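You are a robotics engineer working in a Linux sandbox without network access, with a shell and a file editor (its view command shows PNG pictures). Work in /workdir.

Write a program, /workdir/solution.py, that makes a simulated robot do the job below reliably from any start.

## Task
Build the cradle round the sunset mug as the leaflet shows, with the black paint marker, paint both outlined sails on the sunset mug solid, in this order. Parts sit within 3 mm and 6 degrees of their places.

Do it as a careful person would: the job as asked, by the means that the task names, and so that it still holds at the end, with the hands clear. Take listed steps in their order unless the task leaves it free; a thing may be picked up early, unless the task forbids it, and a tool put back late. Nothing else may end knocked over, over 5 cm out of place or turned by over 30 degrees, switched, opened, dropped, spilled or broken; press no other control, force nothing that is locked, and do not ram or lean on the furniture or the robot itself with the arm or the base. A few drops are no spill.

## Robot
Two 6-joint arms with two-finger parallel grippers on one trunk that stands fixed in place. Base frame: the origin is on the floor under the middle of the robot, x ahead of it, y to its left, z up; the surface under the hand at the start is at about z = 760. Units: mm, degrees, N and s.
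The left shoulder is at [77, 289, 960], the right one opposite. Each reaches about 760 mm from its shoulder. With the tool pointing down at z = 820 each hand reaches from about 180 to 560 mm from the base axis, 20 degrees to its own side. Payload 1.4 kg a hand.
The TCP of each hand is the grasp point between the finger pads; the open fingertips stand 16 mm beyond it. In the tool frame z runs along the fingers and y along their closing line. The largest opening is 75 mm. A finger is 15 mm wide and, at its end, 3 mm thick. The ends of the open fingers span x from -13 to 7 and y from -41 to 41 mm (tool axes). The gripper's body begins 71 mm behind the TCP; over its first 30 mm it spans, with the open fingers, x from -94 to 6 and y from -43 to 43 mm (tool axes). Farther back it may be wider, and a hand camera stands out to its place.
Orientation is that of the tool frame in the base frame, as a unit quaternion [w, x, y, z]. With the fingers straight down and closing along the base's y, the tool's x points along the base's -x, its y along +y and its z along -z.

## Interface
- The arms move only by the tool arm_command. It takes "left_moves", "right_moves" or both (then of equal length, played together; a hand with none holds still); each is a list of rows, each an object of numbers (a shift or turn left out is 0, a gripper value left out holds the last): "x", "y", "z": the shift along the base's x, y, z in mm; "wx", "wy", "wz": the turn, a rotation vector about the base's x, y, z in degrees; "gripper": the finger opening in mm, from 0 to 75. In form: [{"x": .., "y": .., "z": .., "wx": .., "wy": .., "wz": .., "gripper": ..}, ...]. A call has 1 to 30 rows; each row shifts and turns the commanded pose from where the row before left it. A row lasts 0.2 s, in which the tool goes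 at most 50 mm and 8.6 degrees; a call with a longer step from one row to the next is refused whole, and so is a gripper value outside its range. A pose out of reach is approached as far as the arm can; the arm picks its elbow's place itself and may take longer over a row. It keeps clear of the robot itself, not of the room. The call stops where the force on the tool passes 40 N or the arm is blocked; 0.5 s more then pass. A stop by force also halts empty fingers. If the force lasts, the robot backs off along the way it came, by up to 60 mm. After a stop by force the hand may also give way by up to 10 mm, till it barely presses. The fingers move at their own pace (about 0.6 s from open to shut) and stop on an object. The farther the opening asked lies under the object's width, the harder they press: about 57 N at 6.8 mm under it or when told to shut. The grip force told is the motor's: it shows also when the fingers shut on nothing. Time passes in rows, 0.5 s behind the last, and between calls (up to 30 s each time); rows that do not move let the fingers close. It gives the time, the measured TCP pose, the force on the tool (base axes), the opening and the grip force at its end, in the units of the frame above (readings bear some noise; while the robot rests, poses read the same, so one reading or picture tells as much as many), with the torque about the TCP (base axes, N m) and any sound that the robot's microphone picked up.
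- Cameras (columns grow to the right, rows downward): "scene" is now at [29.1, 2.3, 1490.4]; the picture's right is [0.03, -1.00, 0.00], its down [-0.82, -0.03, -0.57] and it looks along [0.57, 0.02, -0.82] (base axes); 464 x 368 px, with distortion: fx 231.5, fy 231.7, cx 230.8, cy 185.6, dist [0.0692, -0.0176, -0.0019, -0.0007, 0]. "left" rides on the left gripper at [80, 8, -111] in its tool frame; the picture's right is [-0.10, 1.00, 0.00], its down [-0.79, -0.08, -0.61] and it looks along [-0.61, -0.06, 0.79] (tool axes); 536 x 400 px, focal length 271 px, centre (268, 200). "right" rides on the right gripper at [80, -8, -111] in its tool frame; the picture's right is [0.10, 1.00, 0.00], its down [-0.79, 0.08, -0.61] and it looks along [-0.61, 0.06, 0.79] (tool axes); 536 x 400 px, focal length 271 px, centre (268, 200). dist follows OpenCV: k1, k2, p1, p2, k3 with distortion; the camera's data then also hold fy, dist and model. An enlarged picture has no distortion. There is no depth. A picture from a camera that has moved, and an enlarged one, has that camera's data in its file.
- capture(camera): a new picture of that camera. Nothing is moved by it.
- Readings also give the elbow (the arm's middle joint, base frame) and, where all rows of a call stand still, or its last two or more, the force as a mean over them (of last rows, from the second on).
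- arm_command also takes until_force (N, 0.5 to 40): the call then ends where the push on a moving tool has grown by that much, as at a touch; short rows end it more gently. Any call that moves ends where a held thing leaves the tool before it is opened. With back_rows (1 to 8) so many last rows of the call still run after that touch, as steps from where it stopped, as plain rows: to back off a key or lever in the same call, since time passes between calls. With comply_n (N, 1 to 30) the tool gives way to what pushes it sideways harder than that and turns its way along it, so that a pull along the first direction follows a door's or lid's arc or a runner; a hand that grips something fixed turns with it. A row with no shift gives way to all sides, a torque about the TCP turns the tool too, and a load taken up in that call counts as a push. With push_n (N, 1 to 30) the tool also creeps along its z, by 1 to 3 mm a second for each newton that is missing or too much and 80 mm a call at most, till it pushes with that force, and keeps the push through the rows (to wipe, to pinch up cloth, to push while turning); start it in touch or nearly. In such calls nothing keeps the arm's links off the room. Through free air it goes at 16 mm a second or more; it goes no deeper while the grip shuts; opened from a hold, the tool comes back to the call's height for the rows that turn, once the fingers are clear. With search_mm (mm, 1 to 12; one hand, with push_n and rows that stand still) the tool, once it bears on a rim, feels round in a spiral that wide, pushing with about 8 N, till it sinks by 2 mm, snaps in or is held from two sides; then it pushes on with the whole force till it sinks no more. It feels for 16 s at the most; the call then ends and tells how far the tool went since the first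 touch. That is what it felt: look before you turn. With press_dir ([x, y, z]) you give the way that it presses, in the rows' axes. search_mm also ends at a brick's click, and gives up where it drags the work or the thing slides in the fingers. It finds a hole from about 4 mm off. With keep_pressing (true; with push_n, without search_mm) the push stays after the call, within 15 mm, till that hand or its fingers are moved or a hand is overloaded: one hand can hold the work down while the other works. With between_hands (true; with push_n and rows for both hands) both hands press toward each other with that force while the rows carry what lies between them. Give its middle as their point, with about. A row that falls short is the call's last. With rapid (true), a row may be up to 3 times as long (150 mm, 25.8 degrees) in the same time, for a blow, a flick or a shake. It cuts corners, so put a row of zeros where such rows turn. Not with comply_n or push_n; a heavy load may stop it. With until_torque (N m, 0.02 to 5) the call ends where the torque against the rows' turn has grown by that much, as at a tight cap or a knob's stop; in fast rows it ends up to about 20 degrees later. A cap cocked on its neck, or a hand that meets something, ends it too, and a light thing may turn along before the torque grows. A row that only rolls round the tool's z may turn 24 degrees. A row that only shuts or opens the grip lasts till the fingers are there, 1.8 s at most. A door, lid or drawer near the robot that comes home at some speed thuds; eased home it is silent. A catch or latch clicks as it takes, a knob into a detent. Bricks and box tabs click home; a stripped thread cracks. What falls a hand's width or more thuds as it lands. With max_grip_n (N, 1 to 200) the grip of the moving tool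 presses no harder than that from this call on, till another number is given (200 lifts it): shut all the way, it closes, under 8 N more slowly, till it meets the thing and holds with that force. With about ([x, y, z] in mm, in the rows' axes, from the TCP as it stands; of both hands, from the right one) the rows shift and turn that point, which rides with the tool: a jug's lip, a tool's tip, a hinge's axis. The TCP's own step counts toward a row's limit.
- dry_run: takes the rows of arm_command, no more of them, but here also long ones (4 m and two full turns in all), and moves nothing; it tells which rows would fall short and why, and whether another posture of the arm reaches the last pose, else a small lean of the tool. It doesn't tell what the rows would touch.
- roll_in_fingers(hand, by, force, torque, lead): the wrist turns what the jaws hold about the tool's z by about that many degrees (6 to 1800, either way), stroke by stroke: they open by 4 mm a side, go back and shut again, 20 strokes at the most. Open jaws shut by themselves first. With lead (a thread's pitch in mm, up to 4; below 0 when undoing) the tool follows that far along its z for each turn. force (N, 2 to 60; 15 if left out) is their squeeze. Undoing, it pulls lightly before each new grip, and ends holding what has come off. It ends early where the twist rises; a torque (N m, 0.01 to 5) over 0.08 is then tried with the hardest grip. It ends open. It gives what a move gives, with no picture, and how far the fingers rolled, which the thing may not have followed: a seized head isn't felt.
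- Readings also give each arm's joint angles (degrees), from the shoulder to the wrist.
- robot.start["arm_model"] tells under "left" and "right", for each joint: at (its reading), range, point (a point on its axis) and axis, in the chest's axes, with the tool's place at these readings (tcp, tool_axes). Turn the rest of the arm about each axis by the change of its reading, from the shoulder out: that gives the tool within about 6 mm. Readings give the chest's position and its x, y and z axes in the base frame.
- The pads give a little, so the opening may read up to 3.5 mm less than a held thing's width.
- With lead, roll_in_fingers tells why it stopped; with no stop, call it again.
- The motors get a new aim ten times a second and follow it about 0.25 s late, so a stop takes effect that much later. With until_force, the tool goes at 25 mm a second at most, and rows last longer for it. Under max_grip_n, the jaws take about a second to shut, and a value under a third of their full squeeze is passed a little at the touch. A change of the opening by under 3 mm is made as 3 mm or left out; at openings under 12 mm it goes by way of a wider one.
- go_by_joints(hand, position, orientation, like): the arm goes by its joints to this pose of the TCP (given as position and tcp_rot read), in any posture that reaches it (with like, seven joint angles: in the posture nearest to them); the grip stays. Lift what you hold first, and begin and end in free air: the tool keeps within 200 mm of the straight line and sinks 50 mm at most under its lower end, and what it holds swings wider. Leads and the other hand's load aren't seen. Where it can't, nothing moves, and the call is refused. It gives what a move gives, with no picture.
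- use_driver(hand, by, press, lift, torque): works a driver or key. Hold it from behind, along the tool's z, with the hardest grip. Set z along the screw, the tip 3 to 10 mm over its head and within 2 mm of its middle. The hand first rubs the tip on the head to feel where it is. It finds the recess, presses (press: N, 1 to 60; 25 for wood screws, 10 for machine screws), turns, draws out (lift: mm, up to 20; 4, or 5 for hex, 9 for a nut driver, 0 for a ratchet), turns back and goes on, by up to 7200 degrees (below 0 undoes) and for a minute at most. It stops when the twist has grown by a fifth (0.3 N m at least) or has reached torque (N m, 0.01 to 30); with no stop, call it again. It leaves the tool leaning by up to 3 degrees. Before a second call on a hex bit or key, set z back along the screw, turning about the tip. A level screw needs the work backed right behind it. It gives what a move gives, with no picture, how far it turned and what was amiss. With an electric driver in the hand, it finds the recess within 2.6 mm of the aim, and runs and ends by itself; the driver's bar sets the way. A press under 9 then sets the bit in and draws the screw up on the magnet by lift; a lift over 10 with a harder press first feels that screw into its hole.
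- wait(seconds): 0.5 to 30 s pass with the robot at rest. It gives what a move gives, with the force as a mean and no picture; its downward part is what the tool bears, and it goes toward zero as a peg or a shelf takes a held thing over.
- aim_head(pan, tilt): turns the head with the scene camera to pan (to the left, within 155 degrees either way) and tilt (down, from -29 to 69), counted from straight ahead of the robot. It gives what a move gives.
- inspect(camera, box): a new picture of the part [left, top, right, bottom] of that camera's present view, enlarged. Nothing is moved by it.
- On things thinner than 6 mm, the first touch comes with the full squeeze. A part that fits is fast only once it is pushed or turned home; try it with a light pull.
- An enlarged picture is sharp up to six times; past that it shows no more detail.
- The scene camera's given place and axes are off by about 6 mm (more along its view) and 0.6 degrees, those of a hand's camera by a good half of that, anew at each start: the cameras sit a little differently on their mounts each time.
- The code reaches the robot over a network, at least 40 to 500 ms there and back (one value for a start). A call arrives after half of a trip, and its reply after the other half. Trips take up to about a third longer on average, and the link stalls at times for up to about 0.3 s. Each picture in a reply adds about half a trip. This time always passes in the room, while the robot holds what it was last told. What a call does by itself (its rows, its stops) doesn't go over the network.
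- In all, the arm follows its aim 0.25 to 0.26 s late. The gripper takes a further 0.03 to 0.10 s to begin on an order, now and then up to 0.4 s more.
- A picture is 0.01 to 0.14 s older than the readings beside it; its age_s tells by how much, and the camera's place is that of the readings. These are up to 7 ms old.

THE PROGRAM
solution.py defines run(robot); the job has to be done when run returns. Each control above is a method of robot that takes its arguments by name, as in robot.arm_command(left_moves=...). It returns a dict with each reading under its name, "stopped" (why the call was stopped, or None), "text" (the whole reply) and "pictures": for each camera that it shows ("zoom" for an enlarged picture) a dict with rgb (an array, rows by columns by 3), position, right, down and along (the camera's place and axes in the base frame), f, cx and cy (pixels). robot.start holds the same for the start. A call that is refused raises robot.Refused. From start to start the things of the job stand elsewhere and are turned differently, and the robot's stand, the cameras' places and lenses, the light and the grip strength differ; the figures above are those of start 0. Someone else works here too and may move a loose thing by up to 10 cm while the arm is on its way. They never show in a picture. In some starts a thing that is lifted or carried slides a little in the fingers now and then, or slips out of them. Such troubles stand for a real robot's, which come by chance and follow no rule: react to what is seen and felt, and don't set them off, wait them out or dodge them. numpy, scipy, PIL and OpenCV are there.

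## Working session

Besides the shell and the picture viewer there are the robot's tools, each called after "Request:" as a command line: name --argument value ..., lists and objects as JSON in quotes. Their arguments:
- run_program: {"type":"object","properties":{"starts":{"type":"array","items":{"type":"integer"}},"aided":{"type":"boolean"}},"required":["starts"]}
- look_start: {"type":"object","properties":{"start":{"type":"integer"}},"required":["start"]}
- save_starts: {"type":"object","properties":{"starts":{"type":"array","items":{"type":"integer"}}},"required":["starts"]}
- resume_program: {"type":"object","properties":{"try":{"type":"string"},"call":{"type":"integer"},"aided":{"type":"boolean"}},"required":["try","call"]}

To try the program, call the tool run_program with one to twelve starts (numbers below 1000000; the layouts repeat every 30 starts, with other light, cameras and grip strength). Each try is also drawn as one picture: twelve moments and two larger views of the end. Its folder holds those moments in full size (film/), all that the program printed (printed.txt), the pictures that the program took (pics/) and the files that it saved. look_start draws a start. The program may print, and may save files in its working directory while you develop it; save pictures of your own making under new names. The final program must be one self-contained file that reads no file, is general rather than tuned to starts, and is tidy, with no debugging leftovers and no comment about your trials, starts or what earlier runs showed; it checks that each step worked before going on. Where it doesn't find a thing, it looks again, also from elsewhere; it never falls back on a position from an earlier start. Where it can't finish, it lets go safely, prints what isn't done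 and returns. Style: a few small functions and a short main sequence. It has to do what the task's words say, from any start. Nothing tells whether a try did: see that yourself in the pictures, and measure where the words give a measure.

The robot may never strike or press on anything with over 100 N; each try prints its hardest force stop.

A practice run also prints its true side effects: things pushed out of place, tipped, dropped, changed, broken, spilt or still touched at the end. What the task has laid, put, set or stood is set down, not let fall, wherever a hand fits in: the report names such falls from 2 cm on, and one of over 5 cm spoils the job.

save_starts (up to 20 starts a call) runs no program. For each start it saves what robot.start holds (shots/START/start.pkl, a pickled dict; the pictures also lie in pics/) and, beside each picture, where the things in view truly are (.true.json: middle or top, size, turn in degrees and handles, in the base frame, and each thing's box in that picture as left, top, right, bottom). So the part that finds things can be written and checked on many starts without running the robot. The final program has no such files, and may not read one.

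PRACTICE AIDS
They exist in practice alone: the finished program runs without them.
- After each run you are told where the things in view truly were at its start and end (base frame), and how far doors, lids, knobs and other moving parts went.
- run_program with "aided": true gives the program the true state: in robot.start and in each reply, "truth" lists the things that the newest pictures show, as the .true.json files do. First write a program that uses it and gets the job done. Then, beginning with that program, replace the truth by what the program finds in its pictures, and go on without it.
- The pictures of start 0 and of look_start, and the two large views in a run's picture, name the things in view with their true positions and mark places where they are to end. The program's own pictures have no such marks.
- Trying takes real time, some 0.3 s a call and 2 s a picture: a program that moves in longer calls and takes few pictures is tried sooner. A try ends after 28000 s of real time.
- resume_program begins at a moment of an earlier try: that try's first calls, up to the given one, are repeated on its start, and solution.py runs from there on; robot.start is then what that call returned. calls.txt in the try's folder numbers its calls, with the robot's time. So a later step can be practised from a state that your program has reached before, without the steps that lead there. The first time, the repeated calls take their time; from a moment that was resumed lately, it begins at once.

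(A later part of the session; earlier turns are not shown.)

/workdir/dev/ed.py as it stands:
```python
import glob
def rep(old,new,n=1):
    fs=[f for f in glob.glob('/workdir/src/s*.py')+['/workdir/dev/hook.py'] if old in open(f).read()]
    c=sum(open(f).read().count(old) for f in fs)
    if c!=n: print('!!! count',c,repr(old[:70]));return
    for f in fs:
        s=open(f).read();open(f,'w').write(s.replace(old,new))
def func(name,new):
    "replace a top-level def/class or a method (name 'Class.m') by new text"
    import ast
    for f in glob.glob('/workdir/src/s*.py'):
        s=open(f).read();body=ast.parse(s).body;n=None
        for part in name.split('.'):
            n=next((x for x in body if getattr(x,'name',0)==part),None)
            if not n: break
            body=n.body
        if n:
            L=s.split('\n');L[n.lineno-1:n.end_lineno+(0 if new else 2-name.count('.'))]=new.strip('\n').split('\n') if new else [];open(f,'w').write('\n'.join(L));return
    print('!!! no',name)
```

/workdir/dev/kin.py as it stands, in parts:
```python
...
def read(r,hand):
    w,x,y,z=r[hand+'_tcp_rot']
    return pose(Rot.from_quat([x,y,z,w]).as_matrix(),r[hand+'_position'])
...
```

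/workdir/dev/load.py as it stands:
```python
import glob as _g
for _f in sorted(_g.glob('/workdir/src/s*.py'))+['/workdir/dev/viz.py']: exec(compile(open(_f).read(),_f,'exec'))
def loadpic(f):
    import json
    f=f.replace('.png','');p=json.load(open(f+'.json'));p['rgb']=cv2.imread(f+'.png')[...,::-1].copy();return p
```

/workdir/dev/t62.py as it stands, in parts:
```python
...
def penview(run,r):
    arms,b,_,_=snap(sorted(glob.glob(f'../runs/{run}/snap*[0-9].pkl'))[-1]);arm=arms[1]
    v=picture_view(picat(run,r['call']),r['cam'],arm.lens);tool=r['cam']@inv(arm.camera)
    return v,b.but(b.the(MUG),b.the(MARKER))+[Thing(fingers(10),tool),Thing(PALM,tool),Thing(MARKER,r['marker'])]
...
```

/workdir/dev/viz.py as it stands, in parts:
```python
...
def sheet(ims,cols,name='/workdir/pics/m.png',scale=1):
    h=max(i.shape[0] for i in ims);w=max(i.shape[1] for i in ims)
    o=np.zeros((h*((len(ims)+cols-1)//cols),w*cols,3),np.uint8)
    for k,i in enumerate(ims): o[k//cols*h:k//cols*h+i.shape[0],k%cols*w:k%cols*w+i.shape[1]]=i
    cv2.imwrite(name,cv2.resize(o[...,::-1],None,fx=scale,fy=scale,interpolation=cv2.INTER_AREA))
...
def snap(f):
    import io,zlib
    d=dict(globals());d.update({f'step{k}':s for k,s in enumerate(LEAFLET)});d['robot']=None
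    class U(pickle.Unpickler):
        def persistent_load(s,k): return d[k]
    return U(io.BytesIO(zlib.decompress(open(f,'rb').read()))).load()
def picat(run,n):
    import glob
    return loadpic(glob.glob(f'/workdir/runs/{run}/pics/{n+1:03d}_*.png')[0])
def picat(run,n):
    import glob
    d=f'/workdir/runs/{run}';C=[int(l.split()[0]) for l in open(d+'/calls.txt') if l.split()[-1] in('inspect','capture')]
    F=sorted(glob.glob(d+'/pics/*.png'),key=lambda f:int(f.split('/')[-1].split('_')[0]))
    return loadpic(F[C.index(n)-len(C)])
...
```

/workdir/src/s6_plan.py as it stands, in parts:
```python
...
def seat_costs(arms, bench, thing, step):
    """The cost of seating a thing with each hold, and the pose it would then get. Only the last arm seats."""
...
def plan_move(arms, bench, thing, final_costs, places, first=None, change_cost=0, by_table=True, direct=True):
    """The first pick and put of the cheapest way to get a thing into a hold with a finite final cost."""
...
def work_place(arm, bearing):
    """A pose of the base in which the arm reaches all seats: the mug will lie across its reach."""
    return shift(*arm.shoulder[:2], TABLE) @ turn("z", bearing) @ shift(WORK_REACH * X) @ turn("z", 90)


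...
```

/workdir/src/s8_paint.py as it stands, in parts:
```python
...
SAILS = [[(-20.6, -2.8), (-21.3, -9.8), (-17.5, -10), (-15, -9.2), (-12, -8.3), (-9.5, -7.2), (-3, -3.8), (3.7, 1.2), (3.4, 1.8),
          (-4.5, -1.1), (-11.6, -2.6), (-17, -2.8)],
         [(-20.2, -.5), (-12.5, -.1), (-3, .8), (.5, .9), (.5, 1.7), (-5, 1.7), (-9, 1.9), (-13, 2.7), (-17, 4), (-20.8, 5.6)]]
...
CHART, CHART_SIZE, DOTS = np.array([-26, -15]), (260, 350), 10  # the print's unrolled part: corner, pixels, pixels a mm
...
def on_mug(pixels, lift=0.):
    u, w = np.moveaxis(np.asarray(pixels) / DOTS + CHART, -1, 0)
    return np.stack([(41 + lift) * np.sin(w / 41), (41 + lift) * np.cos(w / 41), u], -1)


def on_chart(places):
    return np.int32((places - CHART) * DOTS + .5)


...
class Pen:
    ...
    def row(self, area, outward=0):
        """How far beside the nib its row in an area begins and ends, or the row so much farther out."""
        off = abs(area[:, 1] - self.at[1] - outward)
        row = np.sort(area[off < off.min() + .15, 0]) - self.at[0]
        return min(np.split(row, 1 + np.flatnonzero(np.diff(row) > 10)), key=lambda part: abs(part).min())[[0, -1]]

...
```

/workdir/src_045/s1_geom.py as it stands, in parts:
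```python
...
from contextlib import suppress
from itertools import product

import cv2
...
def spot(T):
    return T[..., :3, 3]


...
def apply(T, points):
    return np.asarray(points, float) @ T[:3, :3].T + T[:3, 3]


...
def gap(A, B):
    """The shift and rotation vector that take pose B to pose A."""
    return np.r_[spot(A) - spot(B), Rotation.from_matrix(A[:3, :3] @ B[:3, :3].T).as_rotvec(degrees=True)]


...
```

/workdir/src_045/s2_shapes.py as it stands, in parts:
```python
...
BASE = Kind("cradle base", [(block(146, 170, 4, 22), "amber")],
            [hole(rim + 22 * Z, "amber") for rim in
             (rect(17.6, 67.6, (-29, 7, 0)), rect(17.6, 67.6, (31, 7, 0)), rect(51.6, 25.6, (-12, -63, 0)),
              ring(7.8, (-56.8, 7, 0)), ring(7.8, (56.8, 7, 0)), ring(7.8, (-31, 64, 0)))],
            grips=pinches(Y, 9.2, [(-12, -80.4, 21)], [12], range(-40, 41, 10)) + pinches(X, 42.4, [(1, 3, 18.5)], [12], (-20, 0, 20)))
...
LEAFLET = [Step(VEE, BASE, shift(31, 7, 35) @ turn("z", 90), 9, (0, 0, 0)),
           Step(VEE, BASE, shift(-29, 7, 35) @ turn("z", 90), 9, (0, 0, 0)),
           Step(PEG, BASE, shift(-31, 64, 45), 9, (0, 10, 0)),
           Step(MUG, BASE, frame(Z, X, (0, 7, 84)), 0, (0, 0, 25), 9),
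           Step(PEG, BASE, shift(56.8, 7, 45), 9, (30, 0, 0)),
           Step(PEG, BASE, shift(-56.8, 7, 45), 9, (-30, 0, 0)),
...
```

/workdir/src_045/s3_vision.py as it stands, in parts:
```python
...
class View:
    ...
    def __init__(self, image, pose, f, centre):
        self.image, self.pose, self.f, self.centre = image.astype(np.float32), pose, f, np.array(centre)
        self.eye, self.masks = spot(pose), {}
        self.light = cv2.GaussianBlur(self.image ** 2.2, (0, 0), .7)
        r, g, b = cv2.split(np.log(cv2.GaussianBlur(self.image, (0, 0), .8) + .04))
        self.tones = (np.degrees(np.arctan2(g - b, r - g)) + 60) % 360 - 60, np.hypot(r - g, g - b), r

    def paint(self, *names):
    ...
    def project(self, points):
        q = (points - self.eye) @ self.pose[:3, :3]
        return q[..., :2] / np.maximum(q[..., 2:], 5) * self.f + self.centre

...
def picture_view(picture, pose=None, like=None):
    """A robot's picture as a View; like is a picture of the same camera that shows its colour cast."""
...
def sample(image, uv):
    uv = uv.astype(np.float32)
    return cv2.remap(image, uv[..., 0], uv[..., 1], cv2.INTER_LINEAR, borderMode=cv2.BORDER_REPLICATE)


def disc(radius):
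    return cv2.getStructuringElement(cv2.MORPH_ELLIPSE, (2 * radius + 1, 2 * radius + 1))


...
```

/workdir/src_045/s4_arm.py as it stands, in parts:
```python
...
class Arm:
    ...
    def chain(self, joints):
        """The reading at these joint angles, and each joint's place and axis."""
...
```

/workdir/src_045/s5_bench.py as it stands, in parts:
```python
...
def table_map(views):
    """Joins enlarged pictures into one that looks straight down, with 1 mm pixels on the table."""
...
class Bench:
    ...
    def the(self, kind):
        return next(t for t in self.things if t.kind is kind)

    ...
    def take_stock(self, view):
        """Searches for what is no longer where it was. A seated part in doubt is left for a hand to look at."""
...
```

```bash
cd /workdir/dev; cat > t57.py <<'E'
import resource
def rss(t): print(t,resource.getrusage(0).ru_maxrss//1024,'MB',round(time.time()-t0,1))
import time;t0=time.time()
exec(open('load.py').read());rss('load')
run='046_start87'
arms,b,c,_=snap(f'../runs/{run}/snap0061.pkl')
import glob;print(sorted(glob.glob(f'../runs/{run}/pics/*.png'))[-7:])
v=table_map([picture_view(picat(run,k)) for k in range(63,69)]);rss('map')
b.take_stock(v);rss('stock');print([t.kind.name for t in b.things if t.lost],gap(b.the(BASE).pose,np.eye(4)))
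b.the(BASE).pose=work_place(arms[1],0)
for s in LEAFLET[0],LEAFLET[2],LEAFLET[3],LEAFLET[6]:
    t=b.the(s.kind);p=plan_move(arms,b,t,*seat_costs(arms,b,t,s));rss(s.kind.name)
E
python t57.py
```

```text
load 100 MB 1.0
['../runs/046_start87/pics/079_scene.png', '../runs/046_start87/pics/080_zoom.png', '../runs/046_start87/pics/081_zoom.png', '../runs/046_start87/pics/082_zoom.png', '../runs/046_start87/pics/083_zoom.png', '../runs/046_start87/pics/084_zoom.png', '../runs/046_start87/pics/085_zoom.png']
map 278 MB 1.8
stock 278 MB 3.0
[] [ 519.86 -322.26  760.      0.      0.     -2.65]
vee block 278 MB 3.1
stop peg 278 MB 3.6
sunset mug 278 MB 4.2
hand rest 278 MB 7.3
```

```bash
cd /workdir/dev; cat > e.py <<'E'
from ed import *
rep("""        self.light = cv2.GaussianBlur(self.image ** 2.2, (0, 0), .7)
        r, g, b = cv2.split(np.log(cv2.GaussianBlur(self.image, (0, 0), .8) + .04))
        self.tones = (np.degrees(np.arctan2(g - b, r - g)) + 60) % 360 - 60, np.hypot(r - g, g - b), r
""","""
    @cached_property
    def light(self):
        return cv2.GaussianBlur(self.image ** 2.2, (0, 0), .7)

    @cached_property
    def tones(self):
        r, g, b = cv2.split(np.log(cv2.GaussianBlur(self.image, (0, 0), .8) + .04))
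        return (np.degrees(np.arctan2(g - b, r - g)) + 60) % 360 - 60, np.hypot(r - g, g - b), r
""")
rep("from itertools import product\n","from functools import cached_property\nfrom itertools import product\n")
E
PYTHONPATH=. python e.py; python t57.py | grep MB; sed -i 's/for d in \/workdir\/runs\/$1_\*; do f=/for d in \/workdir\/runs\/$1_*; do grep -q " bare" $d\/log.txt || continue; f=/' fin; ./fin 046 3 .6
```

```text
load 100 MB 0.6
map 247 MB 1.3
stock 247 MB 2.5
vee block 247 MB 2.7
stop peg 247 MB 3.1
sunset mug 247 MB 3.7
hand rest 247 MB 6.8
046_start109: 523 L [0.6 -0.4] d -1.39;586 B [0.765, 0.999];596 L [1.1 0.2] d -1.22;845 B [0.08, 0.999];855 L [0.2 1. ] d -0.30;974 B [0.075, 0.088];1000 L [-0.8 0.4] d -0.54;1025 B [0.057, 0.108];1033 L [1.6 0.8] d -0.19;1082 B [0.048, 0.074];1094 L [0. -0.1] d -0.72;1153 B [0.053, 0.083];1171 L [-0.9 -0.4] d -0.66;1232 B [0.04, 0.064];1240 L [0.7 0.7] d -0.31;1257 B [0.039, 0.064];
046_start72: 713 L [0.5 0.1] d -0.13;778 B [0.782, 0.999];786 L [-0.5 0.5] d -0.33;1053 B [0.093, 0.989];1073 L [0.6 -0.1] d 0.51;1260 B [0.091, 0.204];1282 L [-1.4 -0.1] d 0.35;1355 B [0.09, 0.008];1363 L [-0.4 0.6] d 0.42;1428 B [0.02, 0.004];
046_start78: 625 !! hand rest is not seen where it should be;722 L [-0.3 0.2] d -0.11;809 B [0.76, 0.999];817 L [1.1 1.3] d 0.26;1150 B [0.03, 0.989];1174 L [-1.8 -1.1] d -0.05;1457 B [0.029, 0.016];1467 L [0.7 -0.4] d -0.60;1490 B [0.032, 0.02];1498 L [0.9 -0. ] d -0.46;1555 B [0.021, 0.013];
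046_start82: 535 L [-0.1 0. ] d -0.70;586 B [0.727, 0.999];598 L [0.5 0.5] d -0.81;999 B [0.03, 0.988];1025 L [-0.2 -1.4] d -0.20;1334 B [0.028, 0.028];1358 L [-2.2 0.5] d -0.96;1447 B [0.026, 0.022];1467 L [-0.6 -0.6] d -0.41;1608 B [0.007, 0.038];
046_start88: 615 L [0.1 0.3] d -0.33;670 B [0.764, 0.999];678 L [0.5 0.5] d 0.08;951 B [0.08, 0.971];961 L [1.7 0.9] d 0.51;1078 B [0.083, 0.067];1098 L [-2.8 -0.6] d -0.41;1177 B [0.044, 0.07];1195 L [0.8 1. ] d 0.04;1248 B [0.046, 0.012];1280 L [0.5 -0.7] d -0.29;1319 B [0.033, 0.013];1343 L [-0.4 -0.8] d -0.11;1396 B [0.031, 0.013];
046_start93: 689 L [0.3 -1.1] d -1.22;788 B [0.746, 0.999];796 L [1.8 0.7] d -0.44;1051 B [0.148, 0.983];1075 L [0.1 -0.7] d 0.46;1446 B [0.146, 0.116];1454 L [-0.8 -0.2] d -0.73;1559 B [0.032, 0.116];1569 L [-0.1 -0.8] d -0.48;1714 B [0.029, 0.116];1722 L [-0.2 -0.6] d -0.54;1921 B [0.028, 0.107];1929 L [0.6 0.1] d -0.24;1998 B [0.031, 0.107];2026 L [0. 0.3] d -0.96;2173 B [0.03, 0.059];
```

View /workdir/pics/m.png

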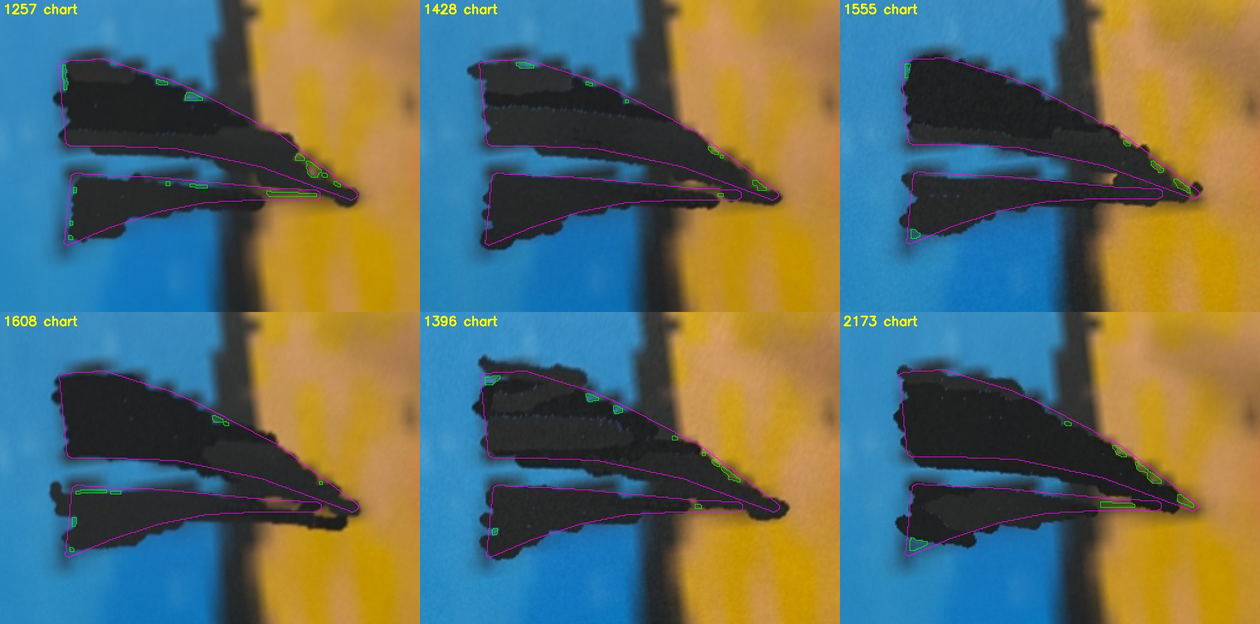

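```bash
cd /workdir/runs; for d in 045_start62 045_start74 046_start93 046_start78; do echo == $d; awk '/SEATED mug/{f=1} /PICK rest/{f=0} f' <(grep -B1 -E "SEATED|push|sits|PICK|SETBACK" $d/log.txt | grep -E "SEATED|push|sits|PICK|SETBACK") | sed -E 's/ [0-9]+s / /; s/(PICK [a-z]+).*/\1/; s/(push [-0-9.]+ [-0-9.]+).*/\1/; s/(sits \[[^ ]+ [^ ]+ [^ ]+).*/\1/' | tr '\n' ';'; echo; done; grep -c SEATED 046*/log.txt | tr '\n' ' '; grep SETBACK 046*/log.txt
```

```text
== 045_start62
358 SEATED mug;371 sits [0. -1.4 1.1;379 push 1.16 -0.69;382 push 1.31 -0.25;389 sits [0.1 -0.9 1.;394 PICK peg;420 sits [0.1 -0.8 0.9;422 PICK peg;446 sits [-0.4 0.4 0.7;446 SEATED peg;458 sits [0.3 -0.6 1.;463 PICK peg;490 sits [0. -0.6 1.1;492 PICK peg;516 sits [-0.7 -1.1 0.8;516 SEATED peg;
== 045_start74
343 SEATED mug;356 sits [-0.1 -0.9 1.;360 PICK peg;387 sits [0.1 -0.9 1.;389 PICK peg;411 sits [-0.3 0.8 0.4;411 SEATED peg;423 sits [-0.1 -0.8 0.9;427 PICK peg;454 sits [-0.1 -0.8 0.9;456 PICK peg;484 sits [-0.9 -0.3 0.4;484 SEATED peg;
== 046_start93
330 SEATED mug;342 sits [0.2 -1.1 1.2;350 push 1.15 -1.36;353 push 1.31 -1.14;356 push 1.46 -0.95;359 push 1.61 -0.67;362 push 1.76 -0.14;368 sits [-0.3 -0.2 1.4;373 PICK peg;400 sits [-0.2 -0.2 1.4;402 PICK peg;425 sits [-0.8 -0. 0.6;425 SEATED peg;437 sits [-0.1 -0.2 1.3;441 PICK peg;468 sits [-0.1 -0.1 1.4;470 PICK peg;495 sits [-1. -1. 1.;495 SEATED peg;
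== 046_start78
319 SEATED mug;332 sits [-0.4 1.9 0.9;338 push 1.22 1.26;341 push 1.38 0.91;344 push 1.53 0.82;347 push 1.68 0.55;350 push 1.83 -1.50;354 sits [-0.6 -2. 1.;362 push 1.25 -1.37;365 push 1.41 -1.55;368 push 1.60 -1.22;371 push 1.75 -1.12;374 push 1.90 -0.22;380 sits [-0.2 -0.7 1.1;385 PICK peg;411 sits [-0.2 -0.6 1.;413 PICK peg;435 sits [-0.4 1.3 0.4;435 SEATED peg;447 sits [-0.3 -0.5 1.;452 PICK peg;478 sits [-0.4 -0.4 0.9;480 PICK peg;504 sits [-0.8 0.3 0.3;504 SEATED peg;
046_start103/log.txt:8 046_start109/log.txt:8 046_start72/log.txt:8 046_start75/log.txt:7 046_start77/log.txt:8 046_start78/log.txt:8 046_start82/log.txt:8 046_start84/log.txt:8 046_start85/log.txt:8 046_start87/log.txt:0 046_start88/log.txt:8 046_start93/log.txt:8 046_start78/log.txt:625 1458s SETBACK the hand rest is not seen where it should be
```

```bash
cd /workdir/dev; cat > t64.py <<'E'
exec(open('load.py').read())
import sys,glob
ims=[]
for d in [d for g in sys.argv[1:] for d in sorted(glob.glob(f'../runs/{g}/rec.pkl'))]:
    run=d.split('/')[2];R=pickle.load(open(d,'rb'))
    if len(R)<60: continue
    arms,b,_,_=snap([f for f in sorted(glob.glob(f'../runs/{run}/snap*[0-9].pkl')) if int(f[-8:-4])<R[0]['call']][-1]);arm=arms[1]
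    M=np.array([spot(arm.chain(r['q']+arm.zero)[0]@arm.camera@inv(r['cam'])@r['seen']) for r in R]);M-=M[:3].mean(0)
    im=np.full((130,700,3),255,np.uint8)
    for y in range(-5,4): im[50-y*14]=120 if y==0 else 225
    for k,(m,r) in enumerate(zip(M,R)): cv2.circle(im,(int(k*690/len(R))+5,int(50-m[1]*14)),1,(0,0,200) if r['down'] else (255,0,0),-1)
    for k in range(0,len(R),len(R)//8): cv2.putText(im,str(R[k]['call']),(int(k*690/len(R)),128),0,.35,(0,0,0))
    cv2.putText(im,run,(560,12),0,.45,(0,0,0));ims.append(im)
sheet(ims,2)
E
python t64.py '04[56]*'
```

```text
(no output)
```

View /workdir/pics/m.png

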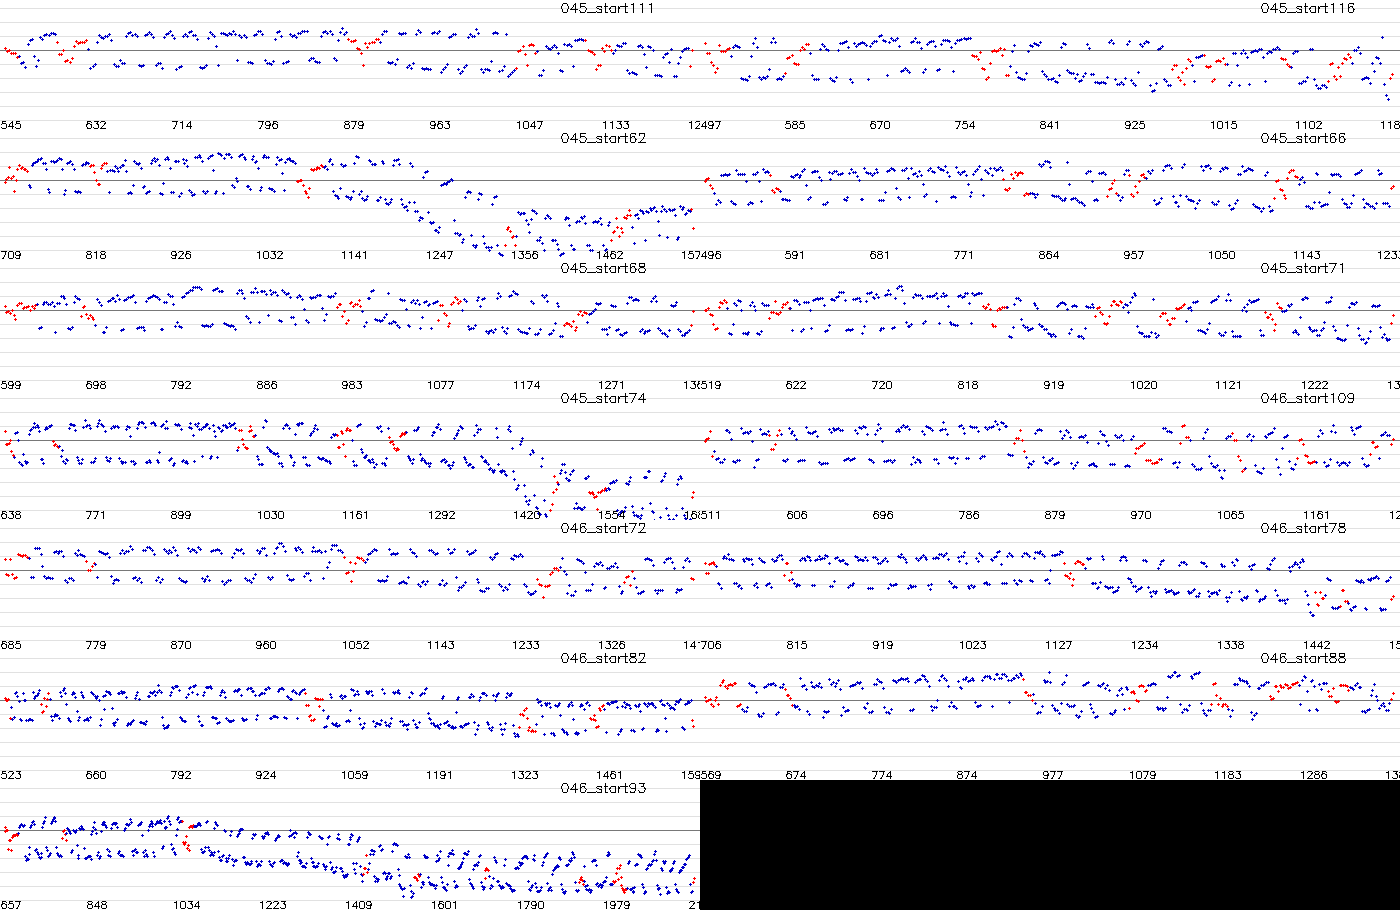

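```bash
cd /workdir/dev; cat > t65.py <<'E'
exec(open('load.py').read())
import sys,glob
for a in sys.argv[1:]:
    r,c0,c1=a.split(':');run='%03d_start%s'%(int(r.split('/')[0]),r.split('/')[1]);R=pickle.load(open(f'../runs/{run}/rec.pkl','rb'))
    arms,b,_,_=snap([f for f in sorted(glob.glob(f'../runs/{run}/snap*[0-9].pkl')) if int(f[-8:-4])<R[0]['call']][-1]);arm=arms[1]
    M=np.array([spot(arm.chain(r['q']+arm.zero)[0]@arm.camera@inv(r['cam'])@r['seen']) for r in R]);M-=M[:3].mean(0)
    G=[];print(run)
    for r,m in zip(R,M):
        if not int(c0)<=r['call']<=int(c1) or not r['down']: continue
        n=r['nib'];row=np.r_[r['call'],r['command'][4],41*np.arctan2(n[0],n[1]),r['command']-r['q'],r['depth'],m[1],n[2]]
        if G and abs(G[-1][-1][1]-row[1])<.06: G[-1].append(row)
        else: G.append([row])
    for g in G:
        g=np.array(g);m=g.mean(0);print(int(g[0,0]),len(g),'q5 %.1f w %.1f'%tuple(m[1:3]),'lag',m[4:9].round(1),'d %.1f mug %.1f'%tuple(m[9:11]),'u %.0f..%.0f'%(g[:,11].min(),g[:,11].max()))
E
python t65.py 45/62:1110:1346 45/74:1250:1475 46/93:1070:1446 | sed -E 's/ +/ /g'
```

```text
045_start62
1115 10 q5 0.0 w 2.2 lag [ 0.1 0.1 0.7 -0.1 0. ] d 1.0 mug 0.2 u -19..-10
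1135 8 q5 0.5 w 2.4 lag [0.1 0.1 0.7 0.3 0.1] d 1.0 mug -0.3 u -19..-11
1151 9 q5 1.0 w 1.9 lag [0.2 0.1 0.7 0.2 0.2] d 0.7 mug -0.3 u -19..-10
1169 8 q5 1.5 w 1.8 lag [0.2 0.1 0.7 0.4 0.2] d 0.8 mug 0.2 u -19..-7
1185 7 q5 2.0 w 1.4 lag [0.2 0.1 0.7 0.2 0.3] d 0.6 mug -0.7 u -18..-3
1199 11 q5 2.5 w 1.3 lag [0.2 0.2 0.7 0.2 0.3] d 0.6 mug -0.4 u -18..-2
1221 8 q5 2.9 w 1.0 lag [ 0.2 0.2 0.7 -0. 0.1] d 0.4 mug -1.4 u -18..-1
1237 11 q5 3.3 w 1.0 lag [ 0.2 0.2 0.7 -0.2 0.3] d 0.3 mug -2.2 u -19..-0
1259 15 q5 3.8 w 1.3 lag [0.3 0.2 0.7 0.2 0.2] d 0.3 mug -1.8 u -19..-4
1289 8 q5 4.2 w 1.0 lag [0.3 0.3 0.7 0. 0.2] d 0.3 mug -2.7 u -19..1
1305 9 q5 4.7 w 1.0 lag [ 0.3 0.3 0.7 -0.2 0.2] d -0.2 mug -3.5 u -19..2
1323 9 q5 5.3 w 0.8 lag [ 0.2 0.3 0.7 -0. 0.2] d -0.5 mug -3.9 u -18..1
045_start74
1254 5 q5 0.2 w 2.4 lag [0.1 0.2 1. 0.1 0. ] d 0.6 mug -1.0 u -16..-13
1264 13 q5 0.6 w 2.4 lag [0.1 0.2 1. 0.4 0.2] d 0.4 mug -0.8 u -16..-13
1290 17 q5 1.0 w 2.5 lag [0.1 0.2 1. 0.5 0.3] d 0.3 mug -0.7 u -17..-13
1324 15 q5 1.4 w 2.5 lag [0.1 0.2 1. 0.6 0.4] d 0.4 mug -0.6 u -16..-13
1354 16 q5 1.8 w 2.1 lag [0.2 0.2 1. 0.6 0.4] d 0.4 mug -1.0 u -18..-14
1386 9 q5 2.2 w 1.4 lag [0.2 0.2 1. 0.4 0.4] d 0.3 mug -1.6 u -18..-8
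1404 9 q5 2.7 w 1.2 lag [0.2 0.2 1. 0.3 0.3] d 0.3 mug -1.4 u -19..-2
1422 8 q5 3.1 w 0.9 lag [0.2 0.2 1. 0.1 0.3] d -0.1 mug -2.5 u -19..1
1438 8 q5 3.5 w 0.7 lag [0.2 0.2 1. 0.1 0.2] d -0.5 mug -3.2 u -19..1
1454 8 q5 3.8 w 0.6 lag [ 0.2 0.2 1. -0.1 0.3] d -1.1 mug -4.4 u -18..-0
046_start93
1075 12 q5 -1.9 w 2.6 lag [ 0.1 0. 1.1 0.2 -0. ] d 0.5 mug -0.4 u -18..-12
1099 9 q5 -1.5 w 3.1 lag [0.1 0.1 1.1 0.3 0.2] d 0.2 mug -1.1 u -20..-14
1117 10 q5 -1.1 w 3.3 lag [0.1 0.1 1.1 0.3 0.3] d 0.2 mug -1.0 u -20..-14
1137 7 q5 -0.7 w 3.3 lag [0.1 0.2 1.1 0.4 0.3] d 0.1 mug -1.5 u -18..-14
1151 7 q5 -0.3 w 3.6 lag [0.1 0.2 1.1 0.6 0.2] d -0.0 mug -1.6 u -18..-14
1165 17 q5 0.0 w 3.7 lag [0.1 0.2 1.1 0.5 0.3] d -0.1 mug -1.4 u -18..-15
1199 10 q5 0.4 w 3.6 lag [0.2 0.2 1.1 0.3 0.3] d 0.0 mug -1.6 u -19..-15
1219 14 q5 0.8 w 3.9 lag [0.2 0.2 1.1 0.6 0.2] d -0.0 mug -1.3 u -19..-14
1247 16 q5 1.2 w 3.9 lag [0.2 0.2 1.1 0.6 0.2] d -0.1 mug -1.7 u -19..-16
1279 19 q5 1.6 w 3.7 lag [0.2 0.2 1.1 0.5 0.3] d -0.1 mug -1.5 u -19..-15
1317 13 q5 2.1 w 3.2 lag [0.2 0.2 1.1 0.5 0.3] d -0.1 mug -1.8 u -19..-15
1343 9 q5 2.5 w 2.7 lag [0.2 0.2 1.1 0.5 0.3] d 0.0 mug -1.7 u -18..-12
1361 10 q5 3.0 w 2.2 lag [0.2 0.2 1.1 0.4 0.2] d -0.1 mug -2.1 u -18..-12
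1381 12 q5 3.4 w 1.6 lag [0.2 0.2 1.1 0.3 0.3] d 0.0 mug -2.2 u -19..-9
1405 10 q5 3.9 w 1.7 lag [0.2 0.2 1.1 0.5 0.3] d 0.0 mug -1.5 u -18..-9
1425 8 q5 4.4 w 1.0 lag [0.2 0.3 1.1 0.3 0.3] d -0.0 mug -2.1 u -18..-5
```

```bash
cd /workdir/dev; cat > t66.py <<'E'
exec(open('load.py').read())
import sys,glob
W=lambda r:41*np.arctan2(r['nib'][0],r['nib'][1])
for d in [d for g in sys.argv[1:] for d in sorted(glob.glob(f'../runs/{g}/rec.pkl'))]:
    R=pickle.load(open(d,'rb'));out=[]
    P=[int(l.split()[0]) for l in open(d[:-7]+'log.txt') if ' poise ' in l]
    for k in range(1,len(R)):
        if R[k]['down'] and not R[k-1]['down']:
            c=max(p for p in P if p<R[k]['call']);j=next(i for i,r in enumerate(R) if r['call']>c);e=next((i for i in range(k,len(R)) if not R[i]['down']),len(R))-1
            out.append('w%.1f %.1f>%.1f>%.1f q%+.0f%+.0f'%(W(R[j]),W(R[j+1]),W(R[k]),W(R[e]),R[k]['command'][4]-R[j]['command'][4],R[e]['command'][4]-R[k]['command'][4]))
    if out: print(d[8:20],'; '.join(out))
E
python t66.py '046*' '045*62' '045*74'; grep poise ../runs/046_start93/log.txt | head -8
```

```text
046_start109 w-7.7 -7.3>-6.4>-4.8 q+0-1; w-7.2 -7.2>-7.6>2.0 q-0-6; w1.3 1.4>1.0>5.0 q-0-2; w-6.8 -6.1>-8.1>-9.2 q+1-0; w1.7 1.7>1.2>2.4 q+0-1; w2.0 2.3>2.1>1.5 q+0+1; w-2.1 -1.5>-2.3>-3.4 q+1+1; w2.3 2.4>1.2>2.2 q+0-0
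046_start72/ w-8.6 -8.6>-6.8>-5.0 q-2-1; w-6.1 -6.0>-6.4>2.2 q-0-5; w1.2 1.1>2.3>0.6 q-1+3; w1.3 1.6>3.1>5.6 q-1-2; w-8.3 -7.8>-8.3>-6.9 q+0-1
046_start78/ w-8.1 -7.5>-7.1>-5.4 q-0-2; w-8.4 -8.3>-9.2>1.7 q+0-7; w0.3 -0.1>2.8>0.6 q-2+5; w-1.6 -1.8>-2.4>-3.0 q+1-0; w-2.5 -2.5>-2.8>-1.8 q+0-1
046_start82/ w-7.0 -7.0>-6.8>-4.3 q+0-1; w-6.4 -6.4>-8.0>3.1 q+1-8; w1.2 0.7>3.6>1.0 q-2+6; w-1.3 -1.8>-3.0>0.1 q+1-3; w-3.1 -3.2>-1.9>1.7 q-1-3
046_start88/ w-9.4 -9.1>-7.1>-4.6 q-2-1; w-7.4 -7.4>-8.0>2.3 q-0-8; w1.2 2.7>1.0>5.3 q+1-4; w-6.0 -6.1>-4.1>-5.2 q-2+2; w1.4 2.7>0.7>2.6 q+1-1; w-4.1 -3.4>-2.0>-0.5 q-1-2; w-9.5 -9.0>-7.1>-9.9 q-2+4
046_start93/ w-7.8 -8.0>-5.8>-7.1 q-2+1; w-6.0 -5.6>-6.7>1.5 q+0-5; w-0.5 -0.3>2.5>0.1 q-2+6; w-8.6 -8.1>-7.8>-9.4 q-0+2; w2.5 2.5>2.5>0.7 q+0+2; w2.0 2.0>2.4>0.6 q-0+3; w1.6 2.0>1.7>0.8 q+0+3; w3.3 3.8>1.5>0.7 q+2+2
045_start62/ w-9.5 -9.5>-6.5>-4.8 q-3-2; w-9.9 -9.4>-8.7>3.0 q-2-6; w-1.2 -1.1>2.0>0.7 q-3+5; w3.5 3.6>1.1>6.0 q+1-4; w-6.2 -5.8>-2.6>1.6 q-3-2
045_start74/ w-8.1 -7.7>-7.4>-5.3 q-1-1; w-6.8 -6.5>-7.6>2.4 q-0-6; w-0.4 -0.0>1.5>5.0 q-2-2; w-0.1 0.4>0.9>3.2 q-1-1; w-0.4 -0.5>2.6>0.3 q-2+4; w4.2 4.3>0.8>3.3 q+1-2; w-8.7 -8.4>-6.9>-9.5 q-1+2
658 1471s poise [-0.2 0.3 -0. 0.1 0.2 -0. ] fr [0.4 0.7 0.2 0.4 0.3 0.5] drift [-0.2 -0.5 0.3 -0. -0.1 0.2]
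663 1479s poise [0. -0. 0.3 0.2 -0.1 0.3] fr [0.4 0.6 0.2 0.3 0.3 0.4] drift [-0.7 -0.2 0.4 -0. -0.1 0.2]
785 1617s poise [0. -0.1 0.1 -0. -0.1 -0.2] fr [0.4 0.6 0.2 0.3 0.3 0.4] drift [-0.3 -0.2 0.4 -0.1 -0.2 0.2]
790 1625s poise [-0. 0.2 -0.2 0.1 0.2 -0.1] fr [0.4 0.6 0.2 0.3 0.3 0.4] drift [-0.2 -0.1 0.4 -0. -0.1 0.2]
1048 1954s poise [-0. -0.1 0. 0.1 0.2 0.1] fr [0.4 0.6 0.2 0.3 0.3 0.5] drift [-0.5 -0.1 0.3 -0. -0.2 0.2]
1053 1962s poise [-0. -0.1 0.3 -0.3 0.3 0. ] fr [0.4 0.6 0.2 0.3 0.3 0.4] drift [-0.4 -0.1 0.2 -0.1 -0.2 0.1]
1443 2412s poise [0.3 0.3 -0.1 0.1 0.1 0.3] fr [0.4 0.6 0.2 0.3 0.2 0.4] drift [-0.1 0. 0.7 -0.1 -0.2 0.1]
1448 2420s poise [0.1 0.3 -0.1 0.2 -0.3 0.2] fr [0.4 0.6 0.2 0.3 0.2 0.4] drift [-0.4 -0.7 0.7 -0.1 -0.2 0.1]
```

```bash
cd /workdir/dev; cat > t67.py <<'E'
# coverage of the full outlines and spill, from first and last chart pictures
exec(open('load.py').read())
import sys,glob,re
ims=[]
for d in [d for g in sys.argv[1:] for d in sorted(glob.glob(f'../runs/{g}/rec.pkl'))]:
    run=d.split('/')[2];R=pickle.load(open(d,'rb'));L=open(d[:-7]+'log.txt').read().split('\n')
    B=[l for l in L if ' bare ' in l]
    if not B: continue
    O=[l for l in L if ' outline ' in l][0];ints=lambda l:np.array(re.findall(r'-?\d+',l.split('[')[-1]),int)
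    arms,b,_,_=snap(sorted(glob.glob(f'../runs/{run}/snap*[0-9].pkl'))[-1]);arm=arms[1]
    def chart(l):
        c=int(l.split()[0]);r=[r for r in R if r['call']<c][-1];v=picture_view(picat(run,c),r['cam'],arm.lens)
        im=sample(cv2.GaussianBlur(v.image,(0,0),.7),v.project(apply(r['seen'],on_mug(np.dstack(np.indices(CHART_SIZE)[::-1])))));k=np.ptp(im,axis=2);return k/np.median(k),im
    (c0,i0),(c1,i1)=chart(O),chart(B[-1]);z=np.zeros(CHART_SIZE,np.uint8);tr=z.copy();p=[]
    for r in R:
        if r['down']: p.append((r['nib'][2],41*np.arctan2(*r['nib'][:2])))
        elif p: cv2.polylines(tr,[on_chart(p)],False,1,14);p=[]
    painted=np.where(c0>.3,c1<.45*c0,np.roll(tr,ints(B[-1]),(1,0))>0)
    M=[cv2.fillPoly(z.copy(),[on_chart(s+ints(O)/10)],1) for s in SAILS];dist=cv2.distanceTransform(np.uint8(sum(M)==0),cv2.DIST_L2,5)/10
    pp=cv2.morphologyEx(np.uint8(painted),cv2.MORPH_OPEN,disc(2))>0
    print(run,'area',[m.sum()//100 for m in M][0],'cover',np.array([(painted*m).sum()/m.sum() for m in M]),'spill mm2 >0,.5,1,1.5,2',np.array([(pp&(dist>t)).sum()/100 for t in (0,.5,1,1.5,2)]).round(1),'max %.1f'%dist[pp].max())
    for i in (i0,i1)[bool(ims):]:
        im=cv2.resize((i*190).clip(0,255).astype(np.uint8),None,fx=1.2,fy=1.2);cv2.polylines(im,[np.int32(on_chart(s+ints(O)/10)*1.2) for s in SAILS],True,(255,0,255));cv2.putText(im,run,(5,15),0,.5,(255,255,0));ims.append(im)
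sheet(ims,3)
E
python t67.py '045*' '046*'; python t67.py '046*72' >/dev/null; python3 -c "
import cv2;im=cv2.imread('/workdir/pics/m.png')[:,:840];cv2.imwrite('/workdir/pics/m.png',cv2.resize(im,None,fx=1.6,fy=1.6))"
```

```text
045_start111 area 115 cover [0.9  0.88] spill mm2 >0,.5,1,1.5,2 [33.4  9.   0.7  0.   0. ] max 1.5
045_start116 area 115 cover [0.92 0.96] spill mm2 >0,.5,1,1.5,2 [53.7 20.9  4.2  0.   0. ] max 1.5
045_start62 area 115 cover [0.91 0.95] spill mm2 >0,.5,1,1.5,2 [46.9 19.3  5.1  0.6  0. ] max 1.9
045_start66 area 115 cover [0.93 0.94] spill mm2 >0,.5,1,1.5,2 [34.3 10.8  2.6  0.6  0. ] max 1.8
045_start68 area 115 cover [0.93 0.89] spill mm2 >0,.5,1,1.5,2 [28.   5.1  0.4  0.   0. ] max 1.3
045_start71 area 115 cover [0.96 0.96] spill mm2 >0,.5,1,1.5,2 [36.  10.9  4.   1.4  0.9] max 5.6
045_start74 area 115 cover [0.93 0.98] spill mm2 >0,.5,1,1.5,2 [53.2 24.7 11.7  6.6  2.6] max 2.9
046_start109 area 115 cover [0.9  0.76] spill mm2 >0,.5,1,1.5,2 [23.3  4.6  0.   0.   0. ] max 1.0
046_start72 area 115 cover [0.91 0.94] spill mm2 >0,.5,1,1.5,2 [26.   5.5  0.   0.   0. ] max 1.1
046_start78 area 115 cover [0.91 0.92] spill mm2 >0,.5,1,1.5,2 [19.4  1.5  0.   0.   0. ] max 0.8
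046_start82 area 115 cover [0.94 0.87] spill mm2 >0,.5,1,1.5,2 [33.5 12.1  3.   0.6  0. ] max 1.9
046_start88 area 115 cover [0.92 0.92] spill mm2 >0,.5,1,1.5,2 [36.8 11.   1.2  0.   0. ] max 1.4
046_start93 area 115 cover [0.91 0.85] spill mm2 >0,.5,1,1.5,2 [33.4 10.6  0.6  0.   0. ] max 1.2
```

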